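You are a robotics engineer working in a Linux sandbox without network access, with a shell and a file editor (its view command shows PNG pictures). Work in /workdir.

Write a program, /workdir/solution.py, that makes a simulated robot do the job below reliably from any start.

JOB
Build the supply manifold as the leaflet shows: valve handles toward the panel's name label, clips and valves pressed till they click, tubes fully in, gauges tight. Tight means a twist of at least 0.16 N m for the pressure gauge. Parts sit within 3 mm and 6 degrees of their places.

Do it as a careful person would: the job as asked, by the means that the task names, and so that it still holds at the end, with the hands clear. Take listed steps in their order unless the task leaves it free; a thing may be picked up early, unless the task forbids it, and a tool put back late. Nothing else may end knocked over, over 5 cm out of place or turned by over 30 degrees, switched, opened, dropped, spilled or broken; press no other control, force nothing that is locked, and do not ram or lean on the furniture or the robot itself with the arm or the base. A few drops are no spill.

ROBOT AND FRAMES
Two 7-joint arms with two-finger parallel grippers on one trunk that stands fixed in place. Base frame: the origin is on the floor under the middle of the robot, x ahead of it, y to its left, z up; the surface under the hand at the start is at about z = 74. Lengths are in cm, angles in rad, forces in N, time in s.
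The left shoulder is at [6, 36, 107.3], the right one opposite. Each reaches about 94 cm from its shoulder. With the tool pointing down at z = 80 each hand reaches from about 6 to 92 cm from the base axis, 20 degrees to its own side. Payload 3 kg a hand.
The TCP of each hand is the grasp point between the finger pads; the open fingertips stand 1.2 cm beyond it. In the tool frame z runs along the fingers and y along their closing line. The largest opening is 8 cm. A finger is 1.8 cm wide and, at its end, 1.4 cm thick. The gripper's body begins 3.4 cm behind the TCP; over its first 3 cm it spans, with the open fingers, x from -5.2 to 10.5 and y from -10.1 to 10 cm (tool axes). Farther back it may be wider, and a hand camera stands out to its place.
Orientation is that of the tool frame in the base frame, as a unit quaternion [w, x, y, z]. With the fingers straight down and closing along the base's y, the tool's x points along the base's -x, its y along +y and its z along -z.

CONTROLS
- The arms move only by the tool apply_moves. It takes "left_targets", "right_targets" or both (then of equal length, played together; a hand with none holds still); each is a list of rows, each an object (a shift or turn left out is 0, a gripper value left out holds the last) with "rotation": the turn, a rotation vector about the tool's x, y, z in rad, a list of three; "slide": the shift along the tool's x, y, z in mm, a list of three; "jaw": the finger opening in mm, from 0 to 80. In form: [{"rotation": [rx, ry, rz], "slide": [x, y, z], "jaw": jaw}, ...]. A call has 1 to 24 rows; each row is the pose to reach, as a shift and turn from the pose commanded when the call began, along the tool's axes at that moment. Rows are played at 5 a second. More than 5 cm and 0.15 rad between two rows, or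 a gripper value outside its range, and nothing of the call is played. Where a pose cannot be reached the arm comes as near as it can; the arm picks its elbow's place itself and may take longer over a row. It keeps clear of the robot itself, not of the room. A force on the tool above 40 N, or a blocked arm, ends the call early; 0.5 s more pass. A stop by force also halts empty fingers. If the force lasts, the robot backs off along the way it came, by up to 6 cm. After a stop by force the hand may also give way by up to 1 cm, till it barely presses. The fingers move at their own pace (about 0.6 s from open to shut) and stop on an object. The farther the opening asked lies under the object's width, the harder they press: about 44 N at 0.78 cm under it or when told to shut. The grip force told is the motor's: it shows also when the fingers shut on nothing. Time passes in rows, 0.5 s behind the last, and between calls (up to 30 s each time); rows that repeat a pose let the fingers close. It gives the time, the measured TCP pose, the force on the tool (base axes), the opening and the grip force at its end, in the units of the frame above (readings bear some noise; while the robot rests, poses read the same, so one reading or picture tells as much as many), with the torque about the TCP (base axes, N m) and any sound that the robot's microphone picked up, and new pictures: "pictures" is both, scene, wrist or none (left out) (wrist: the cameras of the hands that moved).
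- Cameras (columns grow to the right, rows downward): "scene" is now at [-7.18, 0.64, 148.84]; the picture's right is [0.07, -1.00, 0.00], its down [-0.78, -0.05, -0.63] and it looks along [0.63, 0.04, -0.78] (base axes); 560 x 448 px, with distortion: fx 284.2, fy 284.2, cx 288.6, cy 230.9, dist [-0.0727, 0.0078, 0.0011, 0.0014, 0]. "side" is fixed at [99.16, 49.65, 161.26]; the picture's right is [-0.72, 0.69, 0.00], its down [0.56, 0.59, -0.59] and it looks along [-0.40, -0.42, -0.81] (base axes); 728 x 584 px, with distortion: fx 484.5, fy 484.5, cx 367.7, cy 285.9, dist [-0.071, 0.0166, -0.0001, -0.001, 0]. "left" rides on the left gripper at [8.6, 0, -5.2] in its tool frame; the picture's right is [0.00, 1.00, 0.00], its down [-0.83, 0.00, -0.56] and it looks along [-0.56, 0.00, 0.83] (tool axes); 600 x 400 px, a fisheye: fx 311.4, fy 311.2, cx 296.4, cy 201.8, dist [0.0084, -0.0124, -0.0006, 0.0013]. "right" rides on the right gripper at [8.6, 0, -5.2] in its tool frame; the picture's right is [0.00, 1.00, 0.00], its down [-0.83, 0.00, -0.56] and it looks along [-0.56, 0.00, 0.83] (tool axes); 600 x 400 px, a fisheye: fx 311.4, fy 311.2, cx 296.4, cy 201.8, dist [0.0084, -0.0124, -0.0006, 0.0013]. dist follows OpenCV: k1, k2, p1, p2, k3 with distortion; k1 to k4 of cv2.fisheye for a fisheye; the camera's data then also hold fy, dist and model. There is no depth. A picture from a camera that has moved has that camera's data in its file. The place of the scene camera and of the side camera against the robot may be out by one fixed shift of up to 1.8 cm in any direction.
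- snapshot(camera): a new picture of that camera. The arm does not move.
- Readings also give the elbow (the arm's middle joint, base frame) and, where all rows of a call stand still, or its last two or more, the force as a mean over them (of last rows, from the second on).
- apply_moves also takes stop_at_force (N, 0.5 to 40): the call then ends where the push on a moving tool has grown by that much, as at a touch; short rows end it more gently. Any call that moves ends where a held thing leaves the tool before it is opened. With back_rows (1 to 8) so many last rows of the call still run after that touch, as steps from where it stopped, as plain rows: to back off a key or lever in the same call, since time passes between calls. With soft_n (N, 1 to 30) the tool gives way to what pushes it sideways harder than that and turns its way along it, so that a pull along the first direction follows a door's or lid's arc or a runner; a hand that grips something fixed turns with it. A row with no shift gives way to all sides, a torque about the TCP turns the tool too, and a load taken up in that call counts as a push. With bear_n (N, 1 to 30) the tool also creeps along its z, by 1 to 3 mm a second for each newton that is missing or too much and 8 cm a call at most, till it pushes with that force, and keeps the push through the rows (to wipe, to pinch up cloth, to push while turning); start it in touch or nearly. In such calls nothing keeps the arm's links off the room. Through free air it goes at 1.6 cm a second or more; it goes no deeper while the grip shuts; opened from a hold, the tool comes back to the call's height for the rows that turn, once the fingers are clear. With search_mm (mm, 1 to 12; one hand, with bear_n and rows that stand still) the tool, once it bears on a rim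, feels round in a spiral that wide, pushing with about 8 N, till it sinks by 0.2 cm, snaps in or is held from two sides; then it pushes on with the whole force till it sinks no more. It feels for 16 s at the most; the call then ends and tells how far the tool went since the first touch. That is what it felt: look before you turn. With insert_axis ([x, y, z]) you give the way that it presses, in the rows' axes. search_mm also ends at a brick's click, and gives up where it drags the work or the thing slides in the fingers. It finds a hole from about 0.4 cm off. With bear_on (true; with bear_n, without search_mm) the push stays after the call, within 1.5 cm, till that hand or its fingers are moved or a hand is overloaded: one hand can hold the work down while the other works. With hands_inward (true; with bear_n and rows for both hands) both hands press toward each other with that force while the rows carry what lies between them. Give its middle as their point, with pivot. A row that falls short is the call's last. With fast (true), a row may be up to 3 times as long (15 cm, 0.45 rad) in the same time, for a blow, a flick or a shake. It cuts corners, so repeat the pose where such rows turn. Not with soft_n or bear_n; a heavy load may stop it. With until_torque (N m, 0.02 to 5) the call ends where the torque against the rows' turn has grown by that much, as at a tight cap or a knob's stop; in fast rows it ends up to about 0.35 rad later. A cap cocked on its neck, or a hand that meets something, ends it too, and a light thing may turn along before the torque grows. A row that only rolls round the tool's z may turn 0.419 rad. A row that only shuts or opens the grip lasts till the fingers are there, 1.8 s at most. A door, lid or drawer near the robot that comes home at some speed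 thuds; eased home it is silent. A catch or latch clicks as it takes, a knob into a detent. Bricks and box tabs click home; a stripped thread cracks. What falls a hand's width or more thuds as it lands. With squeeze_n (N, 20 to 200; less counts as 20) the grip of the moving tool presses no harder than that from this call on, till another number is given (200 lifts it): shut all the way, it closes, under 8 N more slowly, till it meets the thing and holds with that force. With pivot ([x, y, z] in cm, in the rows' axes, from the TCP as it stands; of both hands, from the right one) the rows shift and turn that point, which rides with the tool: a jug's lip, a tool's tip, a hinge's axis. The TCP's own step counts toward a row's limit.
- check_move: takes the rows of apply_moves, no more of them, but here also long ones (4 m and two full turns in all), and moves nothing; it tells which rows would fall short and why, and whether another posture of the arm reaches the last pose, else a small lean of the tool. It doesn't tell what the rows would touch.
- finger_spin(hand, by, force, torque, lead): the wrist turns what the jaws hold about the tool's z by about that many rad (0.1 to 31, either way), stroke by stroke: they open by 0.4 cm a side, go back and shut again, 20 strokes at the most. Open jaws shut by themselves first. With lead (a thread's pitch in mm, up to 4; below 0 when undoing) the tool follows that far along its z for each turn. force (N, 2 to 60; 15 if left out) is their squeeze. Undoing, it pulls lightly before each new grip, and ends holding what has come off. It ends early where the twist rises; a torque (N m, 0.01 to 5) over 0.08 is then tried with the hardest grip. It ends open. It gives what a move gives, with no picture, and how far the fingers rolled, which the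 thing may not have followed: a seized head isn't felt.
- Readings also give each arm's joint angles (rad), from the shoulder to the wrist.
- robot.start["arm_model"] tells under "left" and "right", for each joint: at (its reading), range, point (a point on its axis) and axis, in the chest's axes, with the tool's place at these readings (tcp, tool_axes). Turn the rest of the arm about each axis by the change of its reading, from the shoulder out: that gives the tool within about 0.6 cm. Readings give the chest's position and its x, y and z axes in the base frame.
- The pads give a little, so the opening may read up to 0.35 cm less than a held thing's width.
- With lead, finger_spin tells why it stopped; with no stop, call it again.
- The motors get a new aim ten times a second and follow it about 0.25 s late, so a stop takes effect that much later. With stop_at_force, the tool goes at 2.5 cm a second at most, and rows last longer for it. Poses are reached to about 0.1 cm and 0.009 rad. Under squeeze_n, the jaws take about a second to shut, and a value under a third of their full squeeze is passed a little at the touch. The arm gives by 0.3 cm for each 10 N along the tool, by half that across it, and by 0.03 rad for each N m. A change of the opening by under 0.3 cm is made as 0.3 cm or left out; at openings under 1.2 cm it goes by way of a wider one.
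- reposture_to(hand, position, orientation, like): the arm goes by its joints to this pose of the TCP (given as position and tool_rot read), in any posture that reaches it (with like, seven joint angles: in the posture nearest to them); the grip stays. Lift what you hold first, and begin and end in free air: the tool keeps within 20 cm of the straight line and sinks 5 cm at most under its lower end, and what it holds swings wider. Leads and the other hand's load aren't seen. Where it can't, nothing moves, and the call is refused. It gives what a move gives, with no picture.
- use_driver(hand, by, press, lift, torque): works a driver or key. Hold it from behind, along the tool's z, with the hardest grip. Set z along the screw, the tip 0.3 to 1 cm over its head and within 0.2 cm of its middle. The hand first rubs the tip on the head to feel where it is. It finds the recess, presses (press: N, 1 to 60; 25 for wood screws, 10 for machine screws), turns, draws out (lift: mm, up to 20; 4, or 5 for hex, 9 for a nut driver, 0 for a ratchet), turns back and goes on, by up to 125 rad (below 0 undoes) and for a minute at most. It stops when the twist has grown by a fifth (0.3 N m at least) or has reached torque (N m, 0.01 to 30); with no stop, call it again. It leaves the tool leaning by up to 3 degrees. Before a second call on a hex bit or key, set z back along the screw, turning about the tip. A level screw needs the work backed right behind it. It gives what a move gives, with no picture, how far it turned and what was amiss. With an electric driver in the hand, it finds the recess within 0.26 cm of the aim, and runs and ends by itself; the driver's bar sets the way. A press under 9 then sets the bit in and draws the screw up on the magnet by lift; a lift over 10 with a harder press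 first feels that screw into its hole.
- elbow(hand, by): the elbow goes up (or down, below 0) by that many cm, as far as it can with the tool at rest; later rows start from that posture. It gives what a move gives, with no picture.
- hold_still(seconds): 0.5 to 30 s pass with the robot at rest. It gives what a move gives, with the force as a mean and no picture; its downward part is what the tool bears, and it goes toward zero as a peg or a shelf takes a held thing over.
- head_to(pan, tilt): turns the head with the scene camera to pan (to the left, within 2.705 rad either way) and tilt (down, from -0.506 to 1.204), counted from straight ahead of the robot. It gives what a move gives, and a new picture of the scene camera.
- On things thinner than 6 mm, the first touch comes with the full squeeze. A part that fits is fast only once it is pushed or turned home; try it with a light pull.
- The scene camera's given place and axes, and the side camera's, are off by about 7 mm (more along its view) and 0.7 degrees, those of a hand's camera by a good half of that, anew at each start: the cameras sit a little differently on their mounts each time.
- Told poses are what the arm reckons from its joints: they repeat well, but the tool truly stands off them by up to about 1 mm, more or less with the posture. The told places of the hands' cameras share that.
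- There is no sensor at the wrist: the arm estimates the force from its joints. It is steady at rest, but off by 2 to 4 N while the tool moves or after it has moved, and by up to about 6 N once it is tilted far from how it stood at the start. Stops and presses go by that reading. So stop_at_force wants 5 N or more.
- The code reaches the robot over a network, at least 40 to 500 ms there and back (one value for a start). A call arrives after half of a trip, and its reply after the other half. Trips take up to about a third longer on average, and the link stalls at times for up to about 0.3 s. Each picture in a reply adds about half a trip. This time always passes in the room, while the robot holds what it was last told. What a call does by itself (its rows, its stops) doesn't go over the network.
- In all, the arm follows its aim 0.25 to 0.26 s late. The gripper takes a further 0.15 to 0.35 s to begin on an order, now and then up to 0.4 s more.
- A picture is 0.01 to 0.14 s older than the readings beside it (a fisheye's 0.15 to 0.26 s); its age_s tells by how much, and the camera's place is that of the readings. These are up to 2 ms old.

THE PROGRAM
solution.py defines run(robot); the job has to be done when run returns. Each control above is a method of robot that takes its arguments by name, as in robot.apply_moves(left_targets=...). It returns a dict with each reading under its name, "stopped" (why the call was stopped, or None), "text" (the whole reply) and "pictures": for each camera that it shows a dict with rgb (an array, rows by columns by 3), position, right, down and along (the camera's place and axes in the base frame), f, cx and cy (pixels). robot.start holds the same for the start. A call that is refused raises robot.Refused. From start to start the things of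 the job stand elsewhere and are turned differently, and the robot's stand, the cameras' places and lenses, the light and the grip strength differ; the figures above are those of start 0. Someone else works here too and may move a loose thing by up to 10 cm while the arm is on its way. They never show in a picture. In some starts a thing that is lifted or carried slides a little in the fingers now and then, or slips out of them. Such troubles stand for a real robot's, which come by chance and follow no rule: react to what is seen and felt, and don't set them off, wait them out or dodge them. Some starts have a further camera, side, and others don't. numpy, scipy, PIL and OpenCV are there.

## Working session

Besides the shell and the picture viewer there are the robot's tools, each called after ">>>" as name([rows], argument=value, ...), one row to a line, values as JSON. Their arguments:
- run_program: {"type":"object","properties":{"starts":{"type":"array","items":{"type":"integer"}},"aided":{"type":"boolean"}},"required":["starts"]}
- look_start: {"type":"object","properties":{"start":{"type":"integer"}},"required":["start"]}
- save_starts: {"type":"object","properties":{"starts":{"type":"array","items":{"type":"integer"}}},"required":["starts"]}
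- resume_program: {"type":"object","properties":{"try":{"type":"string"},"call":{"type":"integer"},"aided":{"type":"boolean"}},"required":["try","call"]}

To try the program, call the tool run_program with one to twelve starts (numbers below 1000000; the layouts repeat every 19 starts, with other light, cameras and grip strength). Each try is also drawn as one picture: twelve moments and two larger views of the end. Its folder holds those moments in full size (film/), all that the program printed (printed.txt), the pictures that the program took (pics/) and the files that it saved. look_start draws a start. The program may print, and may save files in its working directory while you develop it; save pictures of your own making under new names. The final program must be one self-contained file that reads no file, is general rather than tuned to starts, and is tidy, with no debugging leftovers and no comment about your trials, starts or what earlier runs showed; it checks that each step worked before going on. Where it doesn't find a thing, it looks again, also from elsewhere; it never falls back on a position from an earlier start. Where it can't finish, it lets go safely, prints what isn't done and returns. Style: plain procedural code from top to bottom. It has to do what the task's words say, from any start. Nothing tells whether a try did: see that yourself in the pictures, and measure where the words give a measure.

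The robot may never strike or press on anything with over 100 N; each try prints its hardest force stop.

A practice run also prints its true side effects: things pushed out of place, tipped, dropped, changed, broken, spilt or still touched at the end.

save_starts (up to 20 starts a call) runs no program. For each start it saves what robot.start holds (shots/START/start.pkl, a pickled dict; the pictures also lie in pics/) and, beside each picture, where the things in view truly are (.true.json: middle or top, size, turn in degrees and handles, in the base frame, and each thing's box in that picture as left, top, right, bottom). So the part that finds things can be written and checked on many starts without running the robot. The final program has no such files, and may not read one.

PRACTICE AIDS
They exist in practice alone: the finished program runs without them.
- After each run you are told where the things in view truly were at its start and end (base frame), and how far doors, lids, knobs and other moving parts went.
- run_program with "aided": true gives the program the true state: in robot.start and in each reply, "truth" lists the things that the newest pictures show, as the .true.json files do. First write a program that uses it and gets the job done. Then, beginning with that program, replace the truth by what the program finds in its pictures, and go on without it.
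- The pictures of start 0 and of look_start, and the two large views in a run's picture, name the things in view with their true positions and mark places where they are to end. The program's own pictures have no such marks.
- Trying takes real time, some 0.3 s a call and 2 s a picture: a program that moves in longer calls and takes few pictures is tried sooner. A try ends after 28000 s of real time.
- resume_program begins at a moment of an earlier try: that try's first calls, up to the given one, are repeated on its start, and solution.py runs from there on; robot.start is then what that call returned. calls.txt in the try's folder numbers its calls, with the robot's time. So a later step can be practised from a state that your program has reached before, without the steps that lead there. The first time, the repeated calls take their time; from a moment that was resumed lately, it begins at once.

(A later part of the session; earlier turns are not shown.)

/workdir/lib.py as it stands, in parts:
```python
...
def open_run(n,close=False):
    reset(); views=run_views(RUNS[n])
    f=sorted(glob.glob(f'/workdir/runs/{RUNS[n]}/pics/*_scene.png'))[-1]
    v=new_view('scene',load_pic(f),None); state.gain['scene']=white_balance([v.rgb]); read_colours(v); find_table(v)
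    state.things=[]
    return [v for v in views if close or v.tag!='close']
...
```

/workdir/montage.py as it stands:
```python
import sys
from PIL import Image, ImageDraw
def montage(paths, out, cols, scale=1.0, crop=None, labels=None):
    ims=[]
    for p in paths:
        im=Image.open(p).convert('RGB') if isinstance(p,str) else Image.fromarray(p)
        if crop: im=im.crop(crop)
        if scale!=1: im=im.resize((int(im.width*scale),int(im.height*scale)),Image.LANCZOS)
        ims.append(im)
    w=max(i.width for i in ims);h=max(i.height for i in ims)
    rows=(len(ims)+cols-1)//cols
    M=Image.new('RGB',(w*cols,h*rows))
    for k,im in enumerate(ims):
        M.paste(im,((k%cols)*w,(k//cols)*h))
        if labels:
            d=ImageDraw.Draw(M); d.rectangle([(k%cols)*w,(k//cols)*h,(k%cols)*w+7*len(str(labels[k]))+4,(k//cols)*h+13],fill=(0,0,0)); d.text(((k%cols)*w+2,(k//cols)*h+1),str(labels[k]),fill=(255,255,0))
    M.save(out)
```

```bash
cd /workdir && cat src/d_move.py src/e_see.py
```

```text
# ---------------------------------------------------------------- free space

CELL, CORNER, CELLS = 0.2, np.array([10.0, -90.0]), (600, 900)
MARGINS = (0.1, 0.3, 0.6, 1.0, 2.0)


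def cells_of(points):
    cells = ((points[..., :2] - CORNER) / CELL).astype(int)
    return np.clip(cells[..., 0], 0, CELLS[0] - 1), np.clip(cells[..., 1], 0, CELLS[1] - 1)


def disc(radius):
    span = np.arange(-math.ceil(radius), math.ceil(radius) + 1)
    return (np.hypot(span[:, None], span) <= radius + 0.01).astype(np.uint8)


def height_map(without=()):
    """The height of everything known to stand on the table."""
    heights = state.ground.copy()
    carried = [hold.thing for hold in state.holds.values()]
    for thing in state.things:
        if not any(thing is other for other in (*without, *carried)):
            points = place(thing.pose, thing.dense)
            np.maximum.at(heights, cells_of(points), points[:, 2].astype(np.float32))
    return heights


def obstacles(without=()):
    """Height maps, widened by each of the margins."""
    heights = height_map(without)
    return [cv2.dilate(heights, disc(margin / CELL)) for margin in MARGINS]


def room_around(maps, poses, points, above=1.0):
    """The widest margin that the points keep at each pose; `above` scales its upright part."""
    room = np.zeros(len(poses))
    for first in range(0, len(poses), 500):
        there = place(poses[first:first + 500], points)
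        rows, columns = cells_of(there)
        alive = np.arange(len(there))
        for margin, heights in zip(MARGINS, maps):
            alive = alive[(there[alive, :, 2] - heights[rows[alive], columns[alive]]).min(1) > above * margin + 0.05]
            room[first + alive] = margin
    return room


def link_balls(arm, angles):
    """Centres of balls along the upper arm, the forearm and the wrist."""
    centres = forward(arm, angles)[2]
    upper = [centres[:, 0] + share * (centres[:, 3] - centres[:, 0]) for share in (0.0, 0.5)]
    fore = [centres[:, 3] + share * (centres[:, 5] - centres[:, 3]) for share in np.linspace(0, 1, 6)]
    return np.stack(upper + fore + [centres[:, 6]], 1)


def links_clear(maps, arm, angles):
    under = unit([(math.cos(angle), math.sin(angle), -slope) for slope in (0.3, 1.2) for angle in range(6)] + [-Z])
    points = link_balls(arm, angles)[:, 2:8, None] + 7.5 * under
    return (points[..., 2] > maps[-1][cells_of(points)] + 1.0).all((1, 2))


def arms_apart(arm, angles, other_angles):
    """Rough distance between the arms, hands included."""
    def balls(which, at):
        hand = place(forward(which, at)[0], [(0, -6, -7), (0, 6, -7), (6, 0, -6), (0, 0, -2)])
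        return np.concatenate([link_balls(which, at), hand], 1)
    own, other = balls(arm, angles), balls(OTHER[arm], other_angles)
    radii = np.array([8.5] * 8 + [6.0] * 5)
    return (norm(own[:, :, None] - other[:, None]) - radii[:, None] - radii).min((1, 2))


# ---------------------------------------------------------------- moving

def tool_pose(arm):
    w, x, y, z = state.reply[f"{arm}_tool_rot"]
    return pose(state.reply[f"{arm}_position"], Rotation.from_quat([x, y, z, w]).as_matrix())


def joints(arm):
    return np.array(state.reply[f"{arm}_joint angles"])


def opening(arm):
    return state.reply[f"{arm}_opening"]


def command(control, **arguments):
    try:
        state.reply = getattr(state.robot, control)(**arguments)
    except state.robot.Refused as refusal:
        raise Setback(f"{control} was refused: {refusal}")
    return state.reply


def rows_for(arm, path, jaw=None):
    steps = inverse(tool_pose(arm)) @ path
    grip = {} if jaw is None else {"jaw": float(np.clip(jaw * 10, 0, 80))}
    return [{"rotation": rotation.tolist(), "slide": (step[:3, 3] * 10).tolist(), **grip}
            for step, rotation in zip(steps, turn_vector(steps))]


def play(arm, path, jaw=None, **options):
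    return command("apply_moves", **{f"{arm}_targets": rows_for(arm, np.asarray(path), jaw)}, **options)


def paced(corners, pace):
    """Poses through the corners, at most `pace` cm apart and with a like limit on their turn."""
    distances, angles = gap(corners[:-1], corners[1:])
    marks = np.concatenate([[0], np.cumsum(np.maximum(distances / pace, angles / min(0.125, pace * 0.05)) + 1e-6)])
    path = []
    for mark in np.linspace(0, marks[-1], 1 + math.ceil(marks[-1]))[1:]:
        leg = min(np.searchsorted(marks, mark) - 1, len(corners) - 2)
        path.append(blend(corners[leg], corners[leg + 1], [(mark - marks[leg]) / (marks[leg + 1] - marks[leg])])[0])


def glide(arm, corners, pace=2.0, jaw=None, **options):
    """Moves through the given poses and checks that the tool got there."""
    path = paced(np.concatenate([tool_pose(arm)[None], np.reshape(corners, (-1, 4, 4))]), pace)
    for leg in np.array_split(path, math.ceil(len(path) / 20)):
        reply = play(arm, np.concatenate([leg, leg[-1:]]), jaw, **options)
        if not reply["stopped"] and 0.2 < gap(tool_pose(arm), leg[-1])[0] < 2:
            reply = play(arm, [leg[-1]] * 2, jaw, **options)
        distance, angle = gap(tool_pose(arm), leg[-1])
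        if reply["stopped"] or distance > 0.6 or angle > 0.04:
            raise Setback(f"the {arm} hand did not get to its aim ({reply['stopped'] or 'it fell short'})")


def set_jaws(arm, width, **options):
    play(arm, [tool_pose(arm)] * 5, width, **options)


def carried_points(arm):
    points = [PALM_POINTS[::3], surface(finger_shape(opening(arm)), 1.0)]
    if arm in state.holds:
        hold = state.holds[arm]
        points.append(place(inverse(hold.grasp), hold.thing.points[::2]))
    return np.concatenate(points)


def routes(arm, goal, goal_angles):
    """Ways to the goal, the plainest first: up, across with the wrist's natural turn, and down."""
    start, angles = tool_pose(arm), joints(arm)
    shares = np.linspace(0, 1, 25)[:, None]
    turning = forward(arm, angles + shares * (goal_angles - angles))[0]
    turning[0], turning[-1] = start, goal
    found = []
    for height, inward in itertools.product((0, 88, 93, 98, 104, 111), (0, 8, -10)):
        ends = [np.append(end[:2, 3], max(end[2, 3], height)) for end in (start, goal)]
        line = ends[0] + shares * (ends[1] - ends[0])
        line += inward * np.sin(math.pi * shares) * unit((state.model[arm].points[0] - line) * [1, 1, 0])
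        across = pose(line, turning[:, :3, :3])
        legs = np.linspace(0, 1, 6)
        found.append(np.concatenate([blend(start, across[0], legs), across[1:-1], blend(across[-1], goal, legs)]))
    found = np.array(found)
    return found[np.argsort(gap(found[:, :-1], found[:, 1:])[0].sum(1), kind="stable")]


def plan_travel(arm, goal, maps):
    angles, room = posture(arm, goal[None])
    if room[0] < 0.03:
        return None
    paths = routes(arm, goal, angles[0])
    trails, rooms = follow(arm, joints(arm), paths)
    points, other = carried_points(arm), joints(OTHER[arm])[None]
    for path, trail in zip(paths[rooms > 0.02], trails[rooms > 0.02]):
        fine = paced(path, 1.2)
        kept, apart = room_around(maps, fine, points), arms_apart(arm, trail, other)
        lifting = np.minimum(norm(fine[:, :2, 3] - path[0, :2, 3]) + gap(fine, path[0])[1] * 10,
                             norm(fine[:, :2, 3] - path[-1, :2, 3]) + gap(fine, path[-1])[1] * 10)
        if ((kept >= np.minimum(lifting - 0.2, 2.0)).all() and links_clear(maps, arm, trail).all()
                and apart.min() >= min(3.0, apart[0], apart[-1]) - 0.5):
            return path
    return None


def straighten_elbow(arm):
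    """Gives the arm its elbow-up posture again, with the tool at rest."""
    here = tool_pose(arm)
    angles, room = posture(arm, here[None])
    if room[0] > 0.03 and 0.35 < np.abs(angles[0] - joints(arm)).max() < 2.5:
        x, y, z, w = Rotation.from_matrix(here[:3, :3]).as_quat().tolist()
        command("reposture_to", hand=arm, position=here[:3, 3].tolist(), orientation=[w, x, y, z],
                like=angles[0].tolist())


def rest_pose(arm):
    return shift(36, SIDE[arm] * 38, 110) @ DOWN


def travel(arm, goal, jaw=None):
    """Takes the hand through free air to the goal; the other hand makes way if need be."""
    maps = obstacles()
    path = plan_travel(arm, goal, maps)
    if path is None and gap(tool_pose(OTHER[arm]), rest_pose(OTHER[arm]))[0] > 2:
        aside = plan_travel(OTHER[arm], rest_pose(OTHER[arm]), maps)
        if aside is not None:
            glide(OTHER[arm], aside, 4.0)
            path = plan_travel(arm, goal, maps)
    for height in (100, 110):
        if path is None:
            between = shift(52, SIDE[arm] * 22, height) @ DOWN
            detour = plan_travel(arm, between, maps)
            if detour is not None:
                glide(arm, detour, 4.0)
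                straighten_elbow(arm)
                path = plan_travel(arm, goal, maps)
    if path is None:
        raise Setback(f"no clear way for the {arm} hand")
    glide(arm, path, 3.0 if arm in state.holds else 4.0, jaw)


# ---------------------------------------------------------------- pictures

def camera_pose(view):
    return view.told @ state.mount[view.camera] @ view.nudge


def project(view, points, camera=None):
    """Pixel columns and rows of points in the base frame."""
    camera = camera_pose(view) if camera is None else camera
    x, y, z = np.moveaxis(((points - camera[:3, 3]) @ camera[:3, :3]).astype(np.float32), -1, 0)
    k = view.lens["dist"]
    if view.lens["model"] == "fisheye":
        radius = np.sqrt(x * x + y * y) + 1e-9
        angle = np.arctan2(radius, z)
        square = angle * angle
        scale = angle * (1 + square * (k[0] + square * (k[1] + square * (k[2] + square * k[3])))) / radius
    else:
        z = np.maximum(z, 1e-3)
        square = np.minimum((x * x + y * y) / (z * z), 2.0)
        scale = (1 + square * (k[0] + square * (k[1] + square * k[4]))) / z
    return view.lens["cx"] + view.lens["f"] * scale * x, view.lens["cy"] + view.lens["fy"] * scale * y


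def sample(image, columns, rows):
    """The image's values at a two-dimensional array of places; 0 outside."""
    return cv2.remap(image, columns.astype(np.float32), rows.astype(np.float32), cv2.INTER_LINEAR)


def pixel_rays(view, columns, rows):
    """Rays of a hand camera through pixels, in the camera's axes."""
    pixels = np.stack([columns, rows], -1)
    flat = (pixels - [view.lens["cx"], view.lens["cy"]]) / [view.lens["f"], view.lens["fy"]]
    angles = np.linspace(0, 1.4, 50)
    bent = angles * (1 + sum(k * angles ** (2 * power + 2) for power, k in enumerate(view.lens["dist"])))
    angle = np.interp(norm(flat), bent, angles)[..., None]
    return np.concatenate([unit(flat) * np.sin(angle), np.cos(angle)], -1)


TABLE_GREEN = np.array([92.0, 107.0, 91.0])
SHADES = [("green", (42, 52, 42), (135, 156, 134)), ("wood", (98, 77, 49), (250, 205, 140)),
          ("wood", (110, 80, 47), (240, 185, 115)), ("brass", (52, 30, 6), (215, 138, 30)),
          ("brass", (75, 50, 16), (250, 185, 70)), ("copper", (85, 38, 10), (235, 120, 50)),
          ("red", (55, 13, 10), (225, 65, 55)), ("red", (110, 42, 33), (215, 90, 75)),
          ("blue", (14, 22, 42), (75, 120, 215)), ("blue", (45, 58, 85), (110, 140, 200)),
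          ("black", (8, 8, 8), (80, 77, 73)), ("white", (125, 118, 107), (300, 290, 270))]


@functools.lru_cache(None)
def colour_table():
    """For each colour, in steps of 4, how much it looks like each material."""
    colours = np.stack(np.meshgrid(*[np.arange(2, 320, 4, dtype=np.float32)] * 3, indexing="ij"), -1).reshape(-1, 3)
    likeness = np.full((len(colours), len(COLOURS)), 1e-9, np.float32)
    likeness[:, -1] = 0.003
    for name, dark, bright in SHADES:
        span = np.subtract(bright, dark)
        nearest = dark + np.clip((colours - dark) @ span / (span @ span), 0, 1)[:, None] * span
        misfit = norm(colours - nearest) / (3 + 0.035 * norm(colours))
        column = COLOURS.index(name)
        likeness[:, column] = np.maximum(likeness[:, column], (1 + misfit ** 2 / 4) ** -4)
    return np.round(255 * likeness / likeness.sum(1, keepdims=True)).astype(np.uint8)


def white_balance(pictures):
    """The gains that give the table its usual green."""
    pixels = np.concatenate([cv2.blur(rgb, (5, 5))[::4, ::4].reshape(-1, 3) for rgb in pictures]).astype(float)
    red, green, blue = pixels.T
    return TABLE_GREEN / np.median(pixels[(green > 1.04 * red) & (green > blue) & (green < 1.5 * red)], 0)


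def read_colours(view):
    """Gives a view its balanced light and its materials' shares; the hands are blanked out."""
    balanced = (view.rgb * state.gain[view.camera]).astype(np.float32)
    view.light = cv2.GaussianBlur(balanced ** 2, (0, 0), 0.7)
    view.shares = colour_table()[np.minimum(cv2.GaussianBlur(balanced, (0, 0), 0.7) / 4, 79).astype(int) @ [6400, 80, 1]]
    view.valid = np.ones(view.rgb.shape[:2], np.uint8)
    if view.camera in ARMS:
        height, width = view.valid.shape
        rays = pixel_rays(view, *np.meshgrid(np.arange(1.5, width, 4), np.arange(1.5, height, 4))).reshape(-1, 3)
        camera = camera_pose(view)
        free = (cast(view.hands, camera[:3, 3], rays @ camera[:3, :3].T)[1] < 0) & (rays[:, 2] > math.cos(1.04))
        view.valid = cv2.resize(free.reshape(-1, width // 4).astype(np.uint8), (width, height), cv2.INTER_NEAREST)
    view.shares *= view.valid[..., None]


def new_view(camera, picture, hands):
    told = frame(picture["position"], picture["along"], picture["right"])
    return SimpleNamespace(camera=camera, told=told, nudge=np.eye(4), lens=picture, rgb=picture["rgb"], hands=hands)


def hand_solids(tool, width, own):
    solids = np.concatenate([finger_shape(width), PALM[:1] if own else PALM])
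    return placed(tool, solids, 0.1 if own else 0.4)


# ---------------------------------------------------------------- fitting shapes to edges in the pictures

def outline(thing, eye):
    """Points on the outlines of a thing's solids as seen from the eye, their outward normals and their solids."""
    eye = place(inverse(thing.pose), [eye])[0]
    samples, owners = thing.rims
    sight = samples[:, 0] - eye
    turning = (samples[:, 2] * sight).sum(1) * (samples[:, 3] * sight).sum(1) < 0
    samples, normals = samples[turning], unit(np.cross(sight, samples[:, 1]))[turning]
    normals *= np.sign((normals * (samples[:, 2] + samples[:, 3])).sum(1))[:, None]
    points, normals, owners = [samples[:, 0]], [normals], [owners[turning]]
    for index in np.nonzero(thing.solids["round"] & (thing.solids["half"][:, 2] > 0.1))[0]:
        where, (radius, _, half) = thing.solids["pose"][index], thing.solids["half"][index]
        x, y, _ = (eye - where[:3, 3]) @ where[:3, :3]
        angles = math.atan2(y, x) + np.array([-1, 1]) * math.acos(radius / max(math.hypot(x, y), radius))
        count = math.ceil(2 * half / thing.spacing)
        out = np.repeat(np.cos(angles)[:, None] * X + np.sin(angles)[:, None] * Y, count, 0)
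        along = np.tile((2 * np.arange(count) + 1) / count - 1, 2)[:, None] * half * Z
        points.append(place(where, radius * out + along))
        normals.append(out @ where[:3, :3].T)
        owners.append(np.full(2 * count, index))
    return place(thing.pose, np.concatenate(points)), np.concatenate(normals) @ thing.pose[:3, :3].T, np.concatenate(owners)


def in_sight(view, points):
    return sample(view.valid, *project(view, points[None]))[0] > 0


def scenery(things):
    """The solids of the things and of the table, and the index of each thing's first solid."""
    solids = [placed(thing.pose, thing.solids) for thing in things] + [state.table]
    return np.concatenate(solids), np.cumsum([0] + [len(own) for own in solids])


def expected_edges(view, things, solids, firsts):
    """The borders between materials that the things should show in a view."""
    eye = camera_pose(view)[:3, 3]
    outlines = [outline(thing, eye) for thing in things]
    points, normals, owners = (np.concatenate(part) for part in zip(*outlines))
    which = np.repeat(np.arange(len(things)), [len(part[0]) for part in outlines])
    owners = owners + firsts[which]
    pixel = norm(points - eye) / view.lens["f"]
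    keep = in_sight(view, points + 4 * pixel[:, None] * normals) & in_sight(view, points - 4 * pixel[:, None] * normals)
    points, normals, owners, which, pixel = (part[keep] for part in (points, normals, owners, which, pixel))
    aside = 1.3 * pixel[:, None] * normals
    depth, first = cast(solids, eye, unit(np.concatenate([points - aside, points + aside]) - eye))
    (_, depth), (inner, outer) = depth.reshape(2, -1), first.reshape(2, -1)
    inside, outside = solids["colour"][owners], np.where(outer < 0, len(COLOURS) - 1, solids["colour"][outer])
    keep = (inner == owners) & (inside != outside) & (inside < len(COLOURS) - 1) & (depth > norm(points - eye) - 0.5)
    spacing = np.array([thing.spacing for thing in things])[which]
    edges = dict(points=points, normals=normals, which=which, owners=owners, pixel=pixel, inside=inside,
                 outside=outside, worth=np.minimum(spacing / pixel / 6, 1.0))
    return SimpleNamespace(view=view, **{name: part[keep] for name, part in edges.items()})


def find_edges(edges, reach):
    """Looks across each expected border for the real one: its offset in pixels, and how clear it is."""
    view, steps, every = edges.view, np.arange(-reach - 3, reach + 4), np.arange(len(edges.points))
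    columns, rows = project(view, edges.points[:, None] + steps[:, None] * (edges.pixel[:, None] * edges.normals)[:, None])
    light = sample(view.light, columns, rows)
    height, width = view.valid.shape
    spots = np.clip(np.rint(rows).astype(int), 0, height - 1), np.clip(np.rint(columns).astype(int), 0, width - 1)
    inside, outside = (view.shares[(*spots, colour[:, None])] / 255 for colour in (edges.inside, edges.outside))
    outside[edges.outside == len(COLOURS) - 1] = 0.7
    count = 2 * reach + 1
    before = np.maximum(inside[:, :count], inside[:, 1:count + 1])
    after = 1 - np.minimum(inside[:, 5:-1], inside[:, 6:])
    fitting = before * after * (0.4 + 0.6 * np.maximum(outside[:, 5:-1], outside[:, 6:])) * view.valid[spots][:, 6:]
    change = norm(light[:, 3:-1] - light[:, 1:-3])
    peak, contrast = change[:, 1:-1], change[:, 1:-1] / np.sqrt(4 * light[:, 3:-3].mean(2) + 100)
    clear = fitting * (peak >= change[:, :-2]) * (peak > change[:, 2:]) * contrast / (contrast + 10)
    best = (clear * np.sqrt(contrast) * np.exp(-(steps[3:-3] / reach) ** 2)).argmax(1)
    left, middle, right = (change[every, best + step] for step in range(3))
    edges.offsets = best - reach + np.clip(0.5 * (right - left) / np.maximum(2 * middle - left - right, 1e-6), -1, 1)
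    edges.clear = clear[every, best]


def small_move(step):
    return moved(spin(step[3:]), step[:3])


def move_vector(step):
    return np.concatenate([step[:3, 3], turn_vector(step)])


def refine(views, things, others=(), reaches=(6, 4, 3, 2), priors=(), calibrate=False):
    """Moves the things till their outlines lie on the pictures' edges; gives the edges of the last round.

    A prior is (thing, expected pose, spreads of shift and turn along its axes). Each view may give a little,
    as the arm's reckoning does; with `calibrate`, the cameras' places on their mounts are fitted as well.
    """
    first_view, first_mount = 6 * len(things), 6 * (len(things) + len(views))
    size, found = first_mount + 6 * len(ARMS), []
    for reach in reaches:
        solids, firsts = scenery([*things, *others])
        found = [expected_edges(view, things, solids, firsts) for view in views]
        slopes, measured = [], [edges for edges in found if len(edges.points)]
        for edges in measured:
            find_edges(edges, reach)
            number, camera = [view is edges.view for view in views].index(True), camera_pose(edges.view)
            slope = np.zeros((len(edges.points), size), np.float32)
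            for index, thing in enumerate(things):
                own = edges.which == index
                slope[own, 6 * index:6 * index + 6] = leverage(thing.pose, edges.points[own], edges.normals[own])
            shake = -leverage(camera, edges.points, edges.normals)
            slope[:, first_view + 6 * number:][:, :6] = shake
            if calibrate:
                slope[:, first_mount + 6 * ARMS.index(edges.view.camera):][:, :6] = shake
            slopes.append(slope / edges.pixel[:, None].astype(np.float32))
        if not slopes:
            break
        spreads = [[1.5] * 3 + [0.4] * 3] * len(things) + [VIEW_SPREAD] * len(views) + [MOUNT_SPREAD] * len(ARMS)
        strayed = [np.zeros(6)] * len(things) + [move_vector(view.nudge) for view in views]
        strayed += [move_vector(state.mount[arm]) * calibrate for arm in ARMS]
        for thing, expected, spread in priors:
            index = [thing is other for other in things].index(True)
            spreads[index], strayed[index] = spread, move_vector(inverse(expected) @ thing.pose)
        stiffness, strayed = 1 / np.concatenate(spreads) ** 2, np.concatenate(strayed)
        slope, offsets = np.concatenate(slopes), np.concatenate([edges.offsets for edges in measured])
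        trust, step = np.concatenate([edges.clear * edges.worth for edges in measured]) / 0.5 ** 2, np.zeros(size)
        for scale in (reach, reach / 2, reach / 3):
            weighted = slope * (trust / (1 + ((offsets - slope @ step) / scale) ** 2) ** 2)[:, None].astype(np.float32)
            step = np.linalg.solve(weighted.T @ slope + np.diag(stiffness), weighted.T @ offsets - stiffness * strayed)
        for edges, slope in zip(measured, slopes):
            edges.offsets = edges.offsets - slope @ step
        moves = [small_move(part) for part in step.reshape(-1, 6)]
        for thing, move in zip(things, moves):
            thing.pose = thing.pose @ move
        for view, move in zip(views, moves[len(things):]):
            view.nudge = view.nudge @ move
        for arm, move in zip(ARMS, moves[-2:]):
            state.mount[arm] = state.mount[arm] @ move
    return [edges for edges in found if len(edges.points)]


VIEW_SPREAD = [0.03] * 3 + [0.001] * 3
MOUNT_SPREAD = [0.4] * 3 + [0.008] * 3


def leverage(where, points, normals):
    """How far points go along their normals for small shifts and turns about a pose's own axes."""
    points, normals = (points - where[:3, 3]) @ where[:3, :3], normals @ where[:3, :3]
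    return np.concatenate([normals, np.cross(points, normals)], 1)


def support(found, index=0):
    """The share of a thing's expected borders that the pictures show, and how much border was expected."""
    seen = expected = 0.0
    for edges in found:
        own = edges.which == index
        seen += (edges.worth * np.minimum(edges.clear / 0.4, 1) / (1 + (edges.offsets / 1.3) ** 4))[own].sum()
        expected += edges.worth[own].sum()
    return seen / (expected + 1), expected
```

```bash
cd /workdir && cat src/f_find.py src/x_dev.py lib.py t10.py e4.py
```

```text
# ---------------------------------------------------------------- finding things

def find_table(view):
    """Finds the green table top in a picture from the head; there are walls at its left and behind it."""
    xs, ys = np.meshgrid(np.arange(15, 150.0), np.arange(-115, 115.0), indexing="ij")
    spots = project(view, np.stack([xs, ys, np.full_like(xs, TABLE)], -1))
    red, green, _ = np.moveaxis(sample(cv2.blur(view.light, (3, 3)), *spots), -1, 0)
    patches = ndimage.label(ndimage.binary_opening((sample(view.shares[..., 0], *spots) > 90) & (green > 1.15 * red)))[0]
    top = (patches > 0) & (np.bincount(patches.ravel())[patches] > 400)
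    if top.sum() < 3000:
        raise Setback("the table is not in sight")
    state.front, state.back = xs[top.sum(1) > 20][0, 0], xs[top].max()
    state.right, state.left = ys[0, top.sum(0) > 20][[0, -1]]
    state.middle = (state.left + state.right) / 2
    state.table = np.array([box(((state.front + state.back) / 2, state.middle, TABLE - 1),
                                (state.back - state.front, state.left - state.right, 2), "green")], SOLID)


VOXEL = 0.4
SIGHTS = [Z] + [(turn(Z, step * math.pi / 3 + lean) @ turn(Y, lean))[:3, 2] for lean in (0.4, 0.7) for step in range(6)]


def evidence(views):
    """For a grid of places over the table, how often the views show each material there."""
    corner = np.array([state.front - 6, state.right, TABLE + VOXEL / 2])
    counts = (165, int((state.left - state.right) / VOXEL), 23)
    grid = (corner + VOXEL * np.stack(np.indices(counts), -1)).astype(np.float32).reshape(-1, counts[2], 3)
    shares = np.zeros((len(grid), counts[2], len(COLOURS)), np.float32)
    for view in views:
        distance = norm(grid[:, 5] - camera_pose(view)[:3, 3])
        near = np.nonzero((distance < 58) & (sample(view.valid, *project(view, grid[:, 5].reshape(counts[:2] + (3,)))).ravel() > 0))[0]
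        for part in np.array_split(near, 3) if len(near) > 2 else ():
            weight = (30 / np.maximum(distance[part], 25)).astype(np.float32) ** 2
            shares[part] += sample(view.shares, *project(view, grid[part])) * weight[:, None, None]
    seen = shares.sum(2) / 255
    shares = np.moveaxis(shares / (255 * (seen + 0.1)[..., None]), -1, 0).reshape(-1, *counts)
    return SimpleNamespace(corner=corner, shares=np.ascontiguousarray(shares), seen=seen.reshape(counts))


def resting_poses(kind):
    """The ways that a thing may stand or lie on the table, on a board or across its edge."""
    lying, levels = turn(X, math.pi / 2), (0, BOARD / 2, BOARD)
    turns = {"header": turn(X, np.array([0, 0.5, -0.5, math.pi / 2, -math.pi / 2])),
             "clip": [np.eye(4), turn(X, 0.3), turn(Y, 0.5), turn(Y, math.pi / 2)],
             "gauge": [np.eye(4), turn(X, math.pi), lying, turn(X, 1.0)],
             "valve": [np.eye(4), *turn(Y, math.pi / 2) @ turn(Z, np.array([0.5, 0.1, -0.4, -1.0, -1.57]))],
             "tube": [np.eye(4), lying], "leaflet": [turn(Y, 0.45)]}.get(kind, [np.eye(4)])
    lowest = [place(turned, shape_of(kind, "red")["dense"])[:, 2].min() for turned in turns]
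    return [moved(turned, (TABLE + level - low) * Z) for turned, low in zip(turns, lowest)
            for level in (levels if kind in PARTS else [0])]


@functools.lru_cache(None)
def signatures(kind, colour):
    """For each resting pose and each material: places round the thing, and the evidence to expect there."""
    shape, chance, found = shape_of(kind, colour), np.random.default_rng(0), []
    for rest in resting_poses(kind):
        solids, marks = placed(rest, shape["solids"]), {}
        for material in set(solids["colour"]) - {len(COLOURS) - 1}:
            points = surface(solids[solids["colour"] == material], 2 * shape["spacing"])
            points = points[(points[:, 2] > TABLE) & (points[:, 2] < TABLE + 8.5)]
            if len(points):
                points = chance.choice(points, 96) + chance.normal(0, [0.7, 0.7, 0.4], (96, 3)) * shape["spacing"] * 4
                points[:, 2] = TABLE + VOXEL * (np.clip((points[:, 2] - TABLE) // VOXEL, 0, 22) + 0.5)
                first = [cast(solids, points + 40 * sight, np.tile(-sight, (96, 1)))[1] for sight in SIGHTS]
                expected = np.mean([(index >= 0) & (solids["colour"][index] == material) for index in first], 0)
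                if expected.std() > 0.08:
                    marks[material] = points, expected.astype(np.float32)
        found.append((rest, marks))
    return found


def agreement(observed, expected):
    """Concordance of each row with the expected values: 1 when alike, 0 when unrelated."""
    mean = observed.mean(1)
    spread = (observed * observed).mean(1) - mean ** 2 + expected.var() + (mean - expected.mean()) ** 2
    return 2 * (observed @ (expected - expected.mean())) / len(expected) / spread


def guesses(volume, kind, colour, taken):
    """Poses at which the evidence looks like the thing, the likeliest first; `taken` marks places to pass over."""
    size = shape_of(kind, colour)["size"]
    stride = 1 if size < 8 else 2 if kind == "header" else 3
    yaws = turn(Z, np.linspace(0, 2 * math.pi, math.ceil(6.3 * size), endpoint=False))
    counts = volume.seen.shape
    poses, scores = [], []
    for rest, marks in signatures(kind, colour):
        level = min(int((rest[2, 3] - TABLE) / VOXEL), 22)
        filled = volume.shares[list(marks), :, :, level].sum(0)
        filled = filled if kind in PARTS else ndimage.maximum_filter(filled, 9)
        cells = stride * np.argwhere(((filled > 0.45) & ~taken[:, :, level])[::stride, ::stride])
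        starts = (cells @ [counts[1] * counts[2], counts[2]])[:, None]
        for yaw in yaws if len(cells) else ():
            score = 0
            for material, (points, expected) in marks.items():
                steps = np.rint((place(yaw, points) - volume.corner * Z) / VOXEL).astype(int)
                steps = steps @ [counts[1] * counts[2], counts[2], 1]
                score = score + agreement(volume.shares[material].take(starts + steps, mode="clip"), expected) / len(marks)
            best = np.argsort(-score)[:60]
            poses.append(moved(yaw @ rest, np.pad(volume.corner[:2] + VOXEL * cells[best], ((0, 0), (0, 1)))))
            scores.append(score[best])
    if not poses:
        return
    poses, scores = np.concatenate(poses), np.concatenate(scores)
    order = np.argsort(-scores)[:(scores > 0.2).sum()]
    poses, scores = poses[order], scores[order]
    while len(poses):
        yield poses[0], scores[0]
        near = np.nonzero(norm(poses[:, :3, 3] - poses[0, :3, 3]) < max(1.6, size / 4))[0]
        alike = np.einsum("nij,sij->ns", poses[near, :3, :3], (poses[0] @ SYMMETRIES[kind])[:, :3, :3]).max(1) > 2.6
        poses, scores = np.delete(poses, near[alike], 0), np.delete(scores, near[alike])


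def best_views(views, thing, count):
    """The nearest views that have the thing in sight."""
    points = place(thing.pose, thing.points[::7])
    worth = [in_sight(view, points).mean() / norm(view.told[:3, 3] - thing.pose[:3, 3]) for view in views]
    return [views[index] for index in np.argsort(worth)[::-1][:count] if worth[index] > 0]


def neighbours(thing, things, reach=12):
    return [other for other in things
            if other is not thing and norm(other.pose[:3, 3] - thing.pose[:3, 3]) < thing.size + other.size + reach]


def overlap(thing, other):
    """How deep two things reach into each other."""
    if norm(other.pose[:3, 3] - thing.pose[:3, 3]) > thing.size + other.size:
        return 0.0
    return -distance_to(placed(other.pose, other.solids), place(thing.pose, thing.points)).min()


def settle(views, thing, reaches):
    """Fits one thing to the views and notes how well they bear it out."""
    views = best_views(views, thing, 8)
    nudges = [view.nudge for view in views]
    flat = [(thing, thing.pose, [3, 3, 0.1, 0.003, 0.003, 0.2])] if thing.kind in ("panel", "board") else []
    thing.support, thing.border = support(refine(views, [thing], neighbours(thing, state.things), reaches, flat))
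    for view, nudge in zip(views, nudges):
        view.nudge = nudge


def occupied(volume):
    """The voxels that known things fill."""
    taken = np.zeros(volume.seen.shape, bool)
    for thing in state.things:
        cells = np.rint((place(thing.pose, thing.dense) - volume.corner) / VOXEL).astype(int)
        taken[tuple(cells[((cells >= 0) & (cells < taken.shape)).all(1)].T)] = True
    taken = ndimage.binary_fill_holes(ndimage.binary_dilation(taken))
    return taken


def find(volume, views, kind, colour, count):
    """Adds up to `count` things of a kind to the known things."""
    reaches = (7, 5, 3, 3, 2) if kind in PARTS else (14, 10, 7, 4, 3)
    tried = []
    for where, score in itertools.islice(guesses(volume, kind, colour, occupied(volume)), 12 + 8 * count):
        sure = [thing for thing in tried if thing.support > SURE]
        thing = new_thing(kind, colour, where)
        if len(apart_from_each_other(sure)) >= count and score < 0.85 * min(other.score for other in sure):
            break
        settle(views, thing, reaches)
        thing.score = score
        if all(overlap(thing, other) < 0.5 for other in state.things):
            tried.append(thing)
    state.tried = tried
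    state.things += apart_from_each_other([thing for thing in tried if thing.support > LIKELY])[:count]


SURE, LIKELY = 0.5, 0.3


def apart_from_each_other(things):
    kept = []
    for thing in sorted(things, key=lambda thing: -thing.support - 0.3 * thing.score):
        if all(overlap(thing, other) < 0.4 for other in kept):
            kept.append(thing)
    return kept
# ---- dev helpers
import pickle, time
CAMERA = frame((8.6, 0, -5.2), (-0.563, 0, 0.8265), Y)
LOG=[]
def dev_init(robot):
    state.robot, state.reply = robot, robot.start
    state.model = {arm: read_arm_model(arm) for arm in ARMS}
    state.holds = {}; state.things=[]
    state.ground = np.full(CELLS, TABLE, np.float32)
    state.shots=[]
def truth(name,k=0):
    t=[t for t in state.robot.start['truth'] if name in t['name']][k]
    return np.array(t['centre']), math.radians(t['yaw'])
def rough_world(top=82.6):
    c,_=truth('panel')
    xs=CORNER[0]+CELL*np.arange(CELLS[0])
    state.ground[:]=top
    ys=CORNER[1]+CELL*np.arange(CELLS[1])
    x0=max(t['centre'][0] for t in state.robot.start['truth'] if 'header' in t['name'] or 'panel' in t['name'])+12
    state.ground[:,np.abs(ys-c[1])<26]=np.clip(TABLE+(xs-x0)*1.8,top,104)[:,None]
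def view_pose(target,dist,az,tilt):
    R=turn(Z,az)@turn(Y,0.598-tilt)@DOWN
    C=R@CAMERA
    return moved(R,np.array(target,float)-C[:3,2]*dist-C[:3,3])
def shot(arm,tag=None):
    r=state.robot.snapshot(camera=arm)
    p=r['pictures'][arm]
    p={k:v for k,v in p.items() if k!='rgb'}; state.shots.append(dict(p,arm=arm,tag=tag,tool={a:tool_pose(a) for a in ARMS},q={a:joints(a) for a in ARMS},opening={a:opening(a) for a in ARMS}))
def dev_look(arm,target,dist,az,tilt,tag=None):
    T=view_pose(target,dist,az,tilt)
    if room_around(obstacles(),T[None],carried_points(arm))[0]<0.3 or posture(arm,T[None])[1][0]<0.05:
        print('skip',arm,tag,az); return
    try:
        travel(arm,T); shot(arm,tag)
    except Setback as e: print(e,arm,target,dist,az,tilt)
def dev_save():
    pickle.dump(state.shots,open('shots.pkl','wb'))
_command=command
def command(control,**a):
    r=_command(control,**a)
    with open('log.txt','a') as f:
        arms=[k for k in ARMS if k+'_targets' in a or a.get('hand')==k]
        extra=[l for l in r['text'].split('\n') if not any(l.startswith(k) for k in ('left_','right_','clock','chest','head','left joints allow','right joints allow'))]
        opts={k:v for k,v in a.items() if 'targets' not in k}
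        for arm in arms or ['left']:
            rows=a.get(arm+'_targets')
            last='' if not rows else f"{len(rows)} rows to {np.round(rows[-1]['slide'],1)} {np.round(rows[-1]['rotation'],2)} jaw {rows[-1].get('jaw')}"
            f.write(f"{r['clock']:.1f} {control} {arm} {last} {opts} -> p={r[arm+'_position']} F={r.get(arm+'_mean force',r[arm+'_wrist_force'])} M={r[arm+'_wrist_torque']} o={opening(arm)} g={r[arm+'_gripper_force']} | {' / '.join(extra)}\n")
    return r
"""dev: loads the solution's parts into this module"""
import glob as _g, os as _o
for _f in sorted(_g.glob('/workdir/src/[a-w]_*.py')):
    exec(compile(open(_f).read(),_f,'exec'))
import json,pickle,glob,time,sys
from PIL import Image
from montage import montage
def load_pic(path):
    d=json.load(open(path[:-4]+'.json')); d['rgb']=np.array(Image.open(path).convert('RGB')); d['path']=path
    return d
def truth_of(n):
    for cam in ('scene','side','left','right'):
        p=f'/workdir/shots/{n%19}/pics/000_{cam}.true.json'
        if _o.path.exists(p):
            t=json.load(open(p))['things']
            if len(t)>=16: return t
    return json.load(open(f'/workdir/shots/{n%19}/pics/000_scene.true.json'))['things']
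PAL=np.array([(40,140,60),(235,205,160),(255,170,0),(255,0,255),(255,0,0),(0,60,255),(0,0,0),(255,255,255),(128,128,128)],float)
def reset():
    state.mount={k:np.eye(4) for k in ('left','right','scene')}; state.gain={}
    state.table=np.array([box((80,0,73),(90,150,2),'green')],SOLID)
TOLD=frame((8.68,0,-5.11),(-0.563,0,0.8265),Y)
def run_views(run):
    """views of a run that saved shots.pkl"""
    d=glob.glob(f'/workdir/runs/{run}*')[0]
    S=pickle.load(open(d+'/shots.pkl','rb'))
    fs=[f for f in sorted(glob.glob(d+'/pics/*.png')) if ('left' in f or 'right' in f) and '/000_' not in f]
    pics=[load_pic(f) for f in fs]; views=[]
    for s in S:
        p=min(pics,key=lambda p:norm(np.subtract(p['position'],s['position']))+norm(np.subtract(p['along'],s['along']))) if 'rgb' not in s else s
        hands=np.concatenate([hand_solids(s['tool'][a],s['opening'][a],a==s['arm']) for a in ARMS])
        v=new_view(s['arm'],p,hands); v.tag=s.get('tag'); v.meta=s; views.append(v)
    for a in ARMS:
        if any(v.camera==a for v in views): state.gain[a]=white_balance([v.rgb for v in views if v.camera==a])
    for v in views: read_colours(v)
    return views
def truth_things(n,tilt=2):
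    out=[]
    for t in truth_of(n):
        c=np.array(t['centre']);R=turn(Z,math.radians(t['yaw']));name=t['name'];col=name.split()[0]
        if t['tilt']>tilt: continue
        if 'panel' in name: out.append(new_thing('panel',None,shift(c[0],c[1],74)@R))
        elif 'header' in name: out.append(new_thing('header',col,shift(c[0],c[1],c[2]-1.12)@R))
        elif 'tube' in name: out.append(new_thing('tube',col,shift(*c)@R))
        elif 'clip' in name: out.append(new_thing('clip',None,shift(*c)@R))
        elif 'gauge' in name: out.append(new_thing('gauge',None,shift(*c)@R))
        elif 'valve' in name: out.append(new_thing('valve',col,shift(*c)@R@shift(y=0.65)))
    return out
def overlay(view,things,others=(),scale=2,crop=None,flip=True,reach=2):
    solids,firsts=scenery([*things,*others]); e=expected_edges(view,things,solids,firsts)
    im=np.sqrt(view.light).clip(0,255).astype(np.uint8); im[view.valid==0]=im[view.valid==0]//2+np.array([0,0,40],np.uint8)
    im=cv2.resize(im,None,fx=scale,fy=scale,interpolation=cv2.INTER_CUBIC)
    if len(e.points):
        find_edges(e,reach); c,r=project(view,e.points)
        for x,y,o,k in zip(c,r,e.offsets,e.clear):
            col=(255,0,255) if k<0.15 else (0,255,0) if abs(o)<0.8 else (255,255,0) if o>0 else (0,255,255)
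            cv2.circle(im,(int(((x+0.5)*scale-0.5)*16),int(((y+0.5)*scale-0.5)*16)),14,col,-1,cv2.LINE_AA,4)
    if crop is not None:
        c,r=project(view,np.array([crop[0]])); h=crop[1]*scale
        im=cv2.getRectSubPix(im,(2*h,2*h),(float(c[0]*scale),float(r[0]*scale)))
    return im[::-1,::-1].copy() if flip else im
def show_pose(T): 
    return f"{np.round(T[:3,3],2)} yaw {math.degrees(math.atan2(T[1,0],T[0,0])):.1f} tilt {math.degrees(math.acos(min(1,T[2,2]))):.1f}"
RUNS={**{n:f'013_start{n}' for n in (3,7,8)},**{n:f'014_start{n}' for n in (0,1,2,4,5,6,9,10,11,12,13,14)},**{n:f'015_start{n}' for n in (15,16,17,18)}}
def open_run(n,close=False):
    reset(); views=run_views(RUNS[n])
    f=sorted(glob.glob(f'/workdir/runs/{RUNS[n]}/pics/*_scene.png'))[-1]
    v=new_view('scene',load_pic(f),None); state.gain['scene']=white_balance([v.rgb]); read_colours(v); find_table(v)
    state.things=[]
    return [v for v in views if close or v.tag!='close']
np.set_printoptions(linewidth=220,suppress=True,legacy='1.25')
from lib import *
n=int(sys.argv[1]); views=open_run(n); t=time.time()
def tick(s):
    global t; print(f'{s} {time.time()-t:.1f}s',[(round(x.score,2),round(x.support,2)) for x in getattr(state,'tried',[])]); t=time.time()
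vol=evidence(views); tick('volume')
find(vol,views,'panel',None,1); tick('panel')
panel=state.things[0]
refine(views,[panel],(),(10,8,6,4,3),[(panel,panel.pose,[3,3,0.1,0.003,0.003,0.2])],True); tick('calib')
vol=evidence(views); tick('volume')
for kind,col,cnt in (('leaflet',None,1),('board',None,2),('header','red',1),('header','blue',1),('tube','red',3),('tube','blue',3),('gauge',None,2),('valve','red',3),('valve','blue',3),('clip',None,4)):
    find(vol,views,kind,col,cnt); tick(kind)
for x in state.things: print(x.kind,x.colour,show_pose(x.pose),round(x.score,2),round(x.support,2),round(x.border))
montage([overlay(views[k],state.things,scale=1.6) for k in (1,9,24,25)],'v/a.png',2)
def run(robot):
    dev_init(robot)
    state.mount={k:np.eye(4) for k in ('left','right','scene')}; state.gain={}
    state.ground[:]=83; state.ground[int((64-10)/CELL):]=103
    for arm in ARMS:
        T=tool_pose(arm); glide(arm,moved(T,Z*max(0,108-T[2,3])),4.0)
    for arm in ARMS: travel(arm,rest_pose(arm),jaw=8)
    v=new_view('scene',robot.snapshot(camera='scene')['pictures']['scene'],None); state.gain['scene']=white_balance([v.rgb]); read_colours(v); find_table(v)
    fx,cy=state.front,state.middle
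    xs=CORNER[0]+CELL*np.arange(CELLS[0]); ys=CORNER[1]+CELL*np.arange(CELLS[1])
    state.ground[:]=82.6
    state.ground[:,np.abs(ys-cy)<30]=np.clip(TABLE+(xs-fx-38)*2.0,82.6,104)[:,None]
    state.ground[:,ys>state.left-1]=200
    print(fx,cy,state.left)
    for arm in ARMS:
        s=SIDE[arm]
        for x,y,az,d,t in ((26,30,0,42,0.35),(30,4,-0.4,42,0.45)):
            dev_look(arm,(fx+x,cy+s*y,76),d,az*s,t,'high')
        for az in (0.9,-0.2,-1.5,-2.8):
            dev_look(arm,(fx+21,cy+3*s,76),30,az*s,0.5,'panel')
        for az in (-3.0,-2.0,-1.0,0,1.0):
            dev_look(arm,(fx+22,cy+s*34,76),32,az*s,0.55,'ring')
        for dx,dy in ((36,30),(22,44),(8,34),(16,20)):
            dev_look(arm,(fx+dx,cy+s*dy,76),29,0,0.3 if dx>30 else 0.15,'top')
        if CLOSE:
            names=[t for t in robot.start['truth'] if t['centre'][1]*s>cy*s+12]
            done=set()
            for t in names:
                key=(t['name'],t['tilt']>45)
                if key in done: continue
                done.add(key)
                for az in (-2.6,-1.0,0.7):
                    dev_look(arm,np.array(t['centre']),19,az*s,0.55,'close')
        travel(arm,rest_pose(arm))
    dev_save()
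    if abs(fx-41.5)<1:
        arm='left'; travel(arm,shift(fx+20,cy+5,95)@DOWN)
        row=lambda x,y,z:[{'rotation':[0,0,0],'slide':[x*k/3,y*k/3,z*k/3]} for k in (1,2,3,3)]
        p=tool_pose(arm)[:3,3].copy(); out=[]
        for d in [(0,0,20),(0,0,10),(0,0,10)]+[(0.4,0,0)]*4+[(-0.4,0,0)]*4+[(0,0.4,0)]*4+[(0,0,10),(0,0,-10),(0,0,-10),(0,0,10),(0,0,10)]:
            command('apply_moves',left_targets=row(*d)); p+=np.array(d)*[-0.1,0.1,-0.1]
            out.append(f"{d} {np.round(tool_pose(arm)[:3,3]-p,2)} {np.round(turn_vector(tool_pose(arm)@inverse(DOWN)),3)}")
        open('servo.txt','w').write('\n'.join(out))
```

View /workdir/start0/pics/000_scene.png

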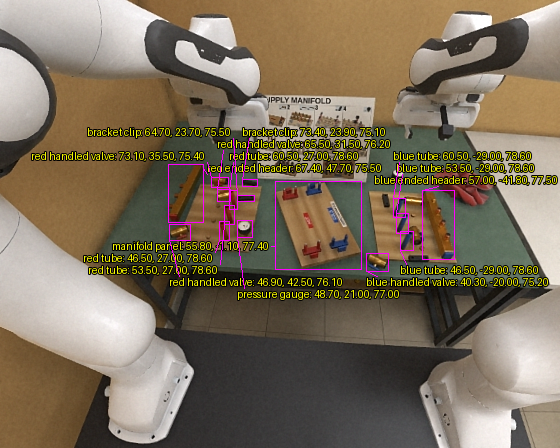

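```bash
cd /workdir && cat mv.py montage.py && ls runs/013_start3*/pics | wc -l && python3 - <<'E'
from lib import *
views=open_run(3,True)
print([(i,v.camera[0],v.tag) for i,v in enumerate(views)])
montage([v.rgb[::-1,::-1].copy() for v in views if v.tag=='close'][:12],'v/a.png',3)
E
```

```text
import sys,glob,os
from montage import *
import numpy as np
# usage: mv.py run cols scale nums...
run=glob.glob(f'runs/{int(sys.argv[1]):03d}_*')[0]
cols=int(sys.argv[2]); sc=float(sys.argv[3])
fs=[]
for a in sys.argv[4:]:
    if '-' in a:
        lo,hi=map(int,a.split('-'))
        for k in range(lo,hi+1): fs+=[f for f in sorted(glob.glob(f'{run}/pics/{k:03d}_*.png')) if 'side' not in f and 'scene' not in f]
    else: fs+=sorted(glob.glob(f'{run}/pics/{a}*.png'))
ims=[np.array(Image.open(f).convert('RGB'))[::-1,::-1].copy() if ('left' in f or 'right' in f) else np.array(Image.open(f).convert('RGB')) for f in fs]
montage(ims,'v/a.png',cols,sc,labels=[os.path.basename(f) for f in fs])
import sys
from PIL import Image, ImageDraw
def montage(paths, out, cols, scale=1.0, crop=None, labels=None):
    ims=[]
    for p in paths:
        im=Image.open(p).convert('RGB') if isinstance(p,str) else Image.fromarray(p)
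        if crop: im=im.crop(crop)
        if scale!=1: im=im.resize((int(im.width*scale),int(im.height*scale)),Image.LANCZOS)
        ims.append(im)
    w=max(i.width for i in ims);h=max(i.height for i in ims)
    rows=(len(ims)+cols-1)//cols
    M=Image.new('RGB',(w*cols,h*rows))
    for k,im in enumerate(ims):
        M.paste(im,((k%cols)*w,(k//cols)*h))
        if labels:
            d=ImageDraw.Draw(M); d.rectangle([(k%cols)*w,(k//cols)*h,(k%cols)*w+7*len(str(labels[k]))+4,(k//cols)*h+13],fill=(0,0,0)); d.text(((k%cols)*w+2,(k//cols)*h+1),str(labels[k]),fill=(255,255,0))
    M.save(out)
124
[(0, 'l', 'high'), (1, 'l', 'high'), (2, 'l', 'panel'), (3, 'l', 'panel'), (4, 'l', 'panel'), (5, 'l', 'panel'), (6, 'l', 'ring'), (7, 'l', 'ring'), (8, 'l', 'ring'), (9, 'l', 'ring'), (10, 'l', 'ring'), (11, 'l', 'top'), (12, 'l', 'top'), (13, 'l', 'top'), (14, 'l', 'top'), (15, 'l', 'close'), (16, 'l', 'close'), (17, 'l', 'close'), (18, 'l', 'close'), (19, 'l', 'close'), (20, 'l', 'close'), (21, 'l', 'close'), (22, 'l', 'close'), (23, 'l', 'close'), (24, 'l', 'close'), (25, 'l', 'close'), (26, 'l', 'close'), (27, 'l', 'close'), (28, 'l', 'close'), (29, 'l', 'close'), (30, 'l', 'close'), (31, 'l', 'close'), (32, 'l', 'close'), (33, 'r', 'high'), (34, 'r', 'high'), (35, 'r', 'panel'), (36, 'r', 'panel'), (37, 'r', 'panel'), (38, 'r', 'panel'), (39, 'r', 'ring'), (40, 'r', 'ring'), (41, 'r', 'ring'), (42, 'r', 'ring'), (43, 'r', 'ring'), (44, 'r', 'top'), (45, 'r', 'top'), (46, 'r', 'top'), (47, 'r', 'top'), (48, 'r', 'close'), (49, 'r', 'close'), (50, 'r', 'close'), (51, 'r', 'close'), (52, 'r', 'close'), (53, 'r', 'close'), (54, 'r', 'close'), (55, 'r', 'close'), (56, 'r', 'close')]
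```

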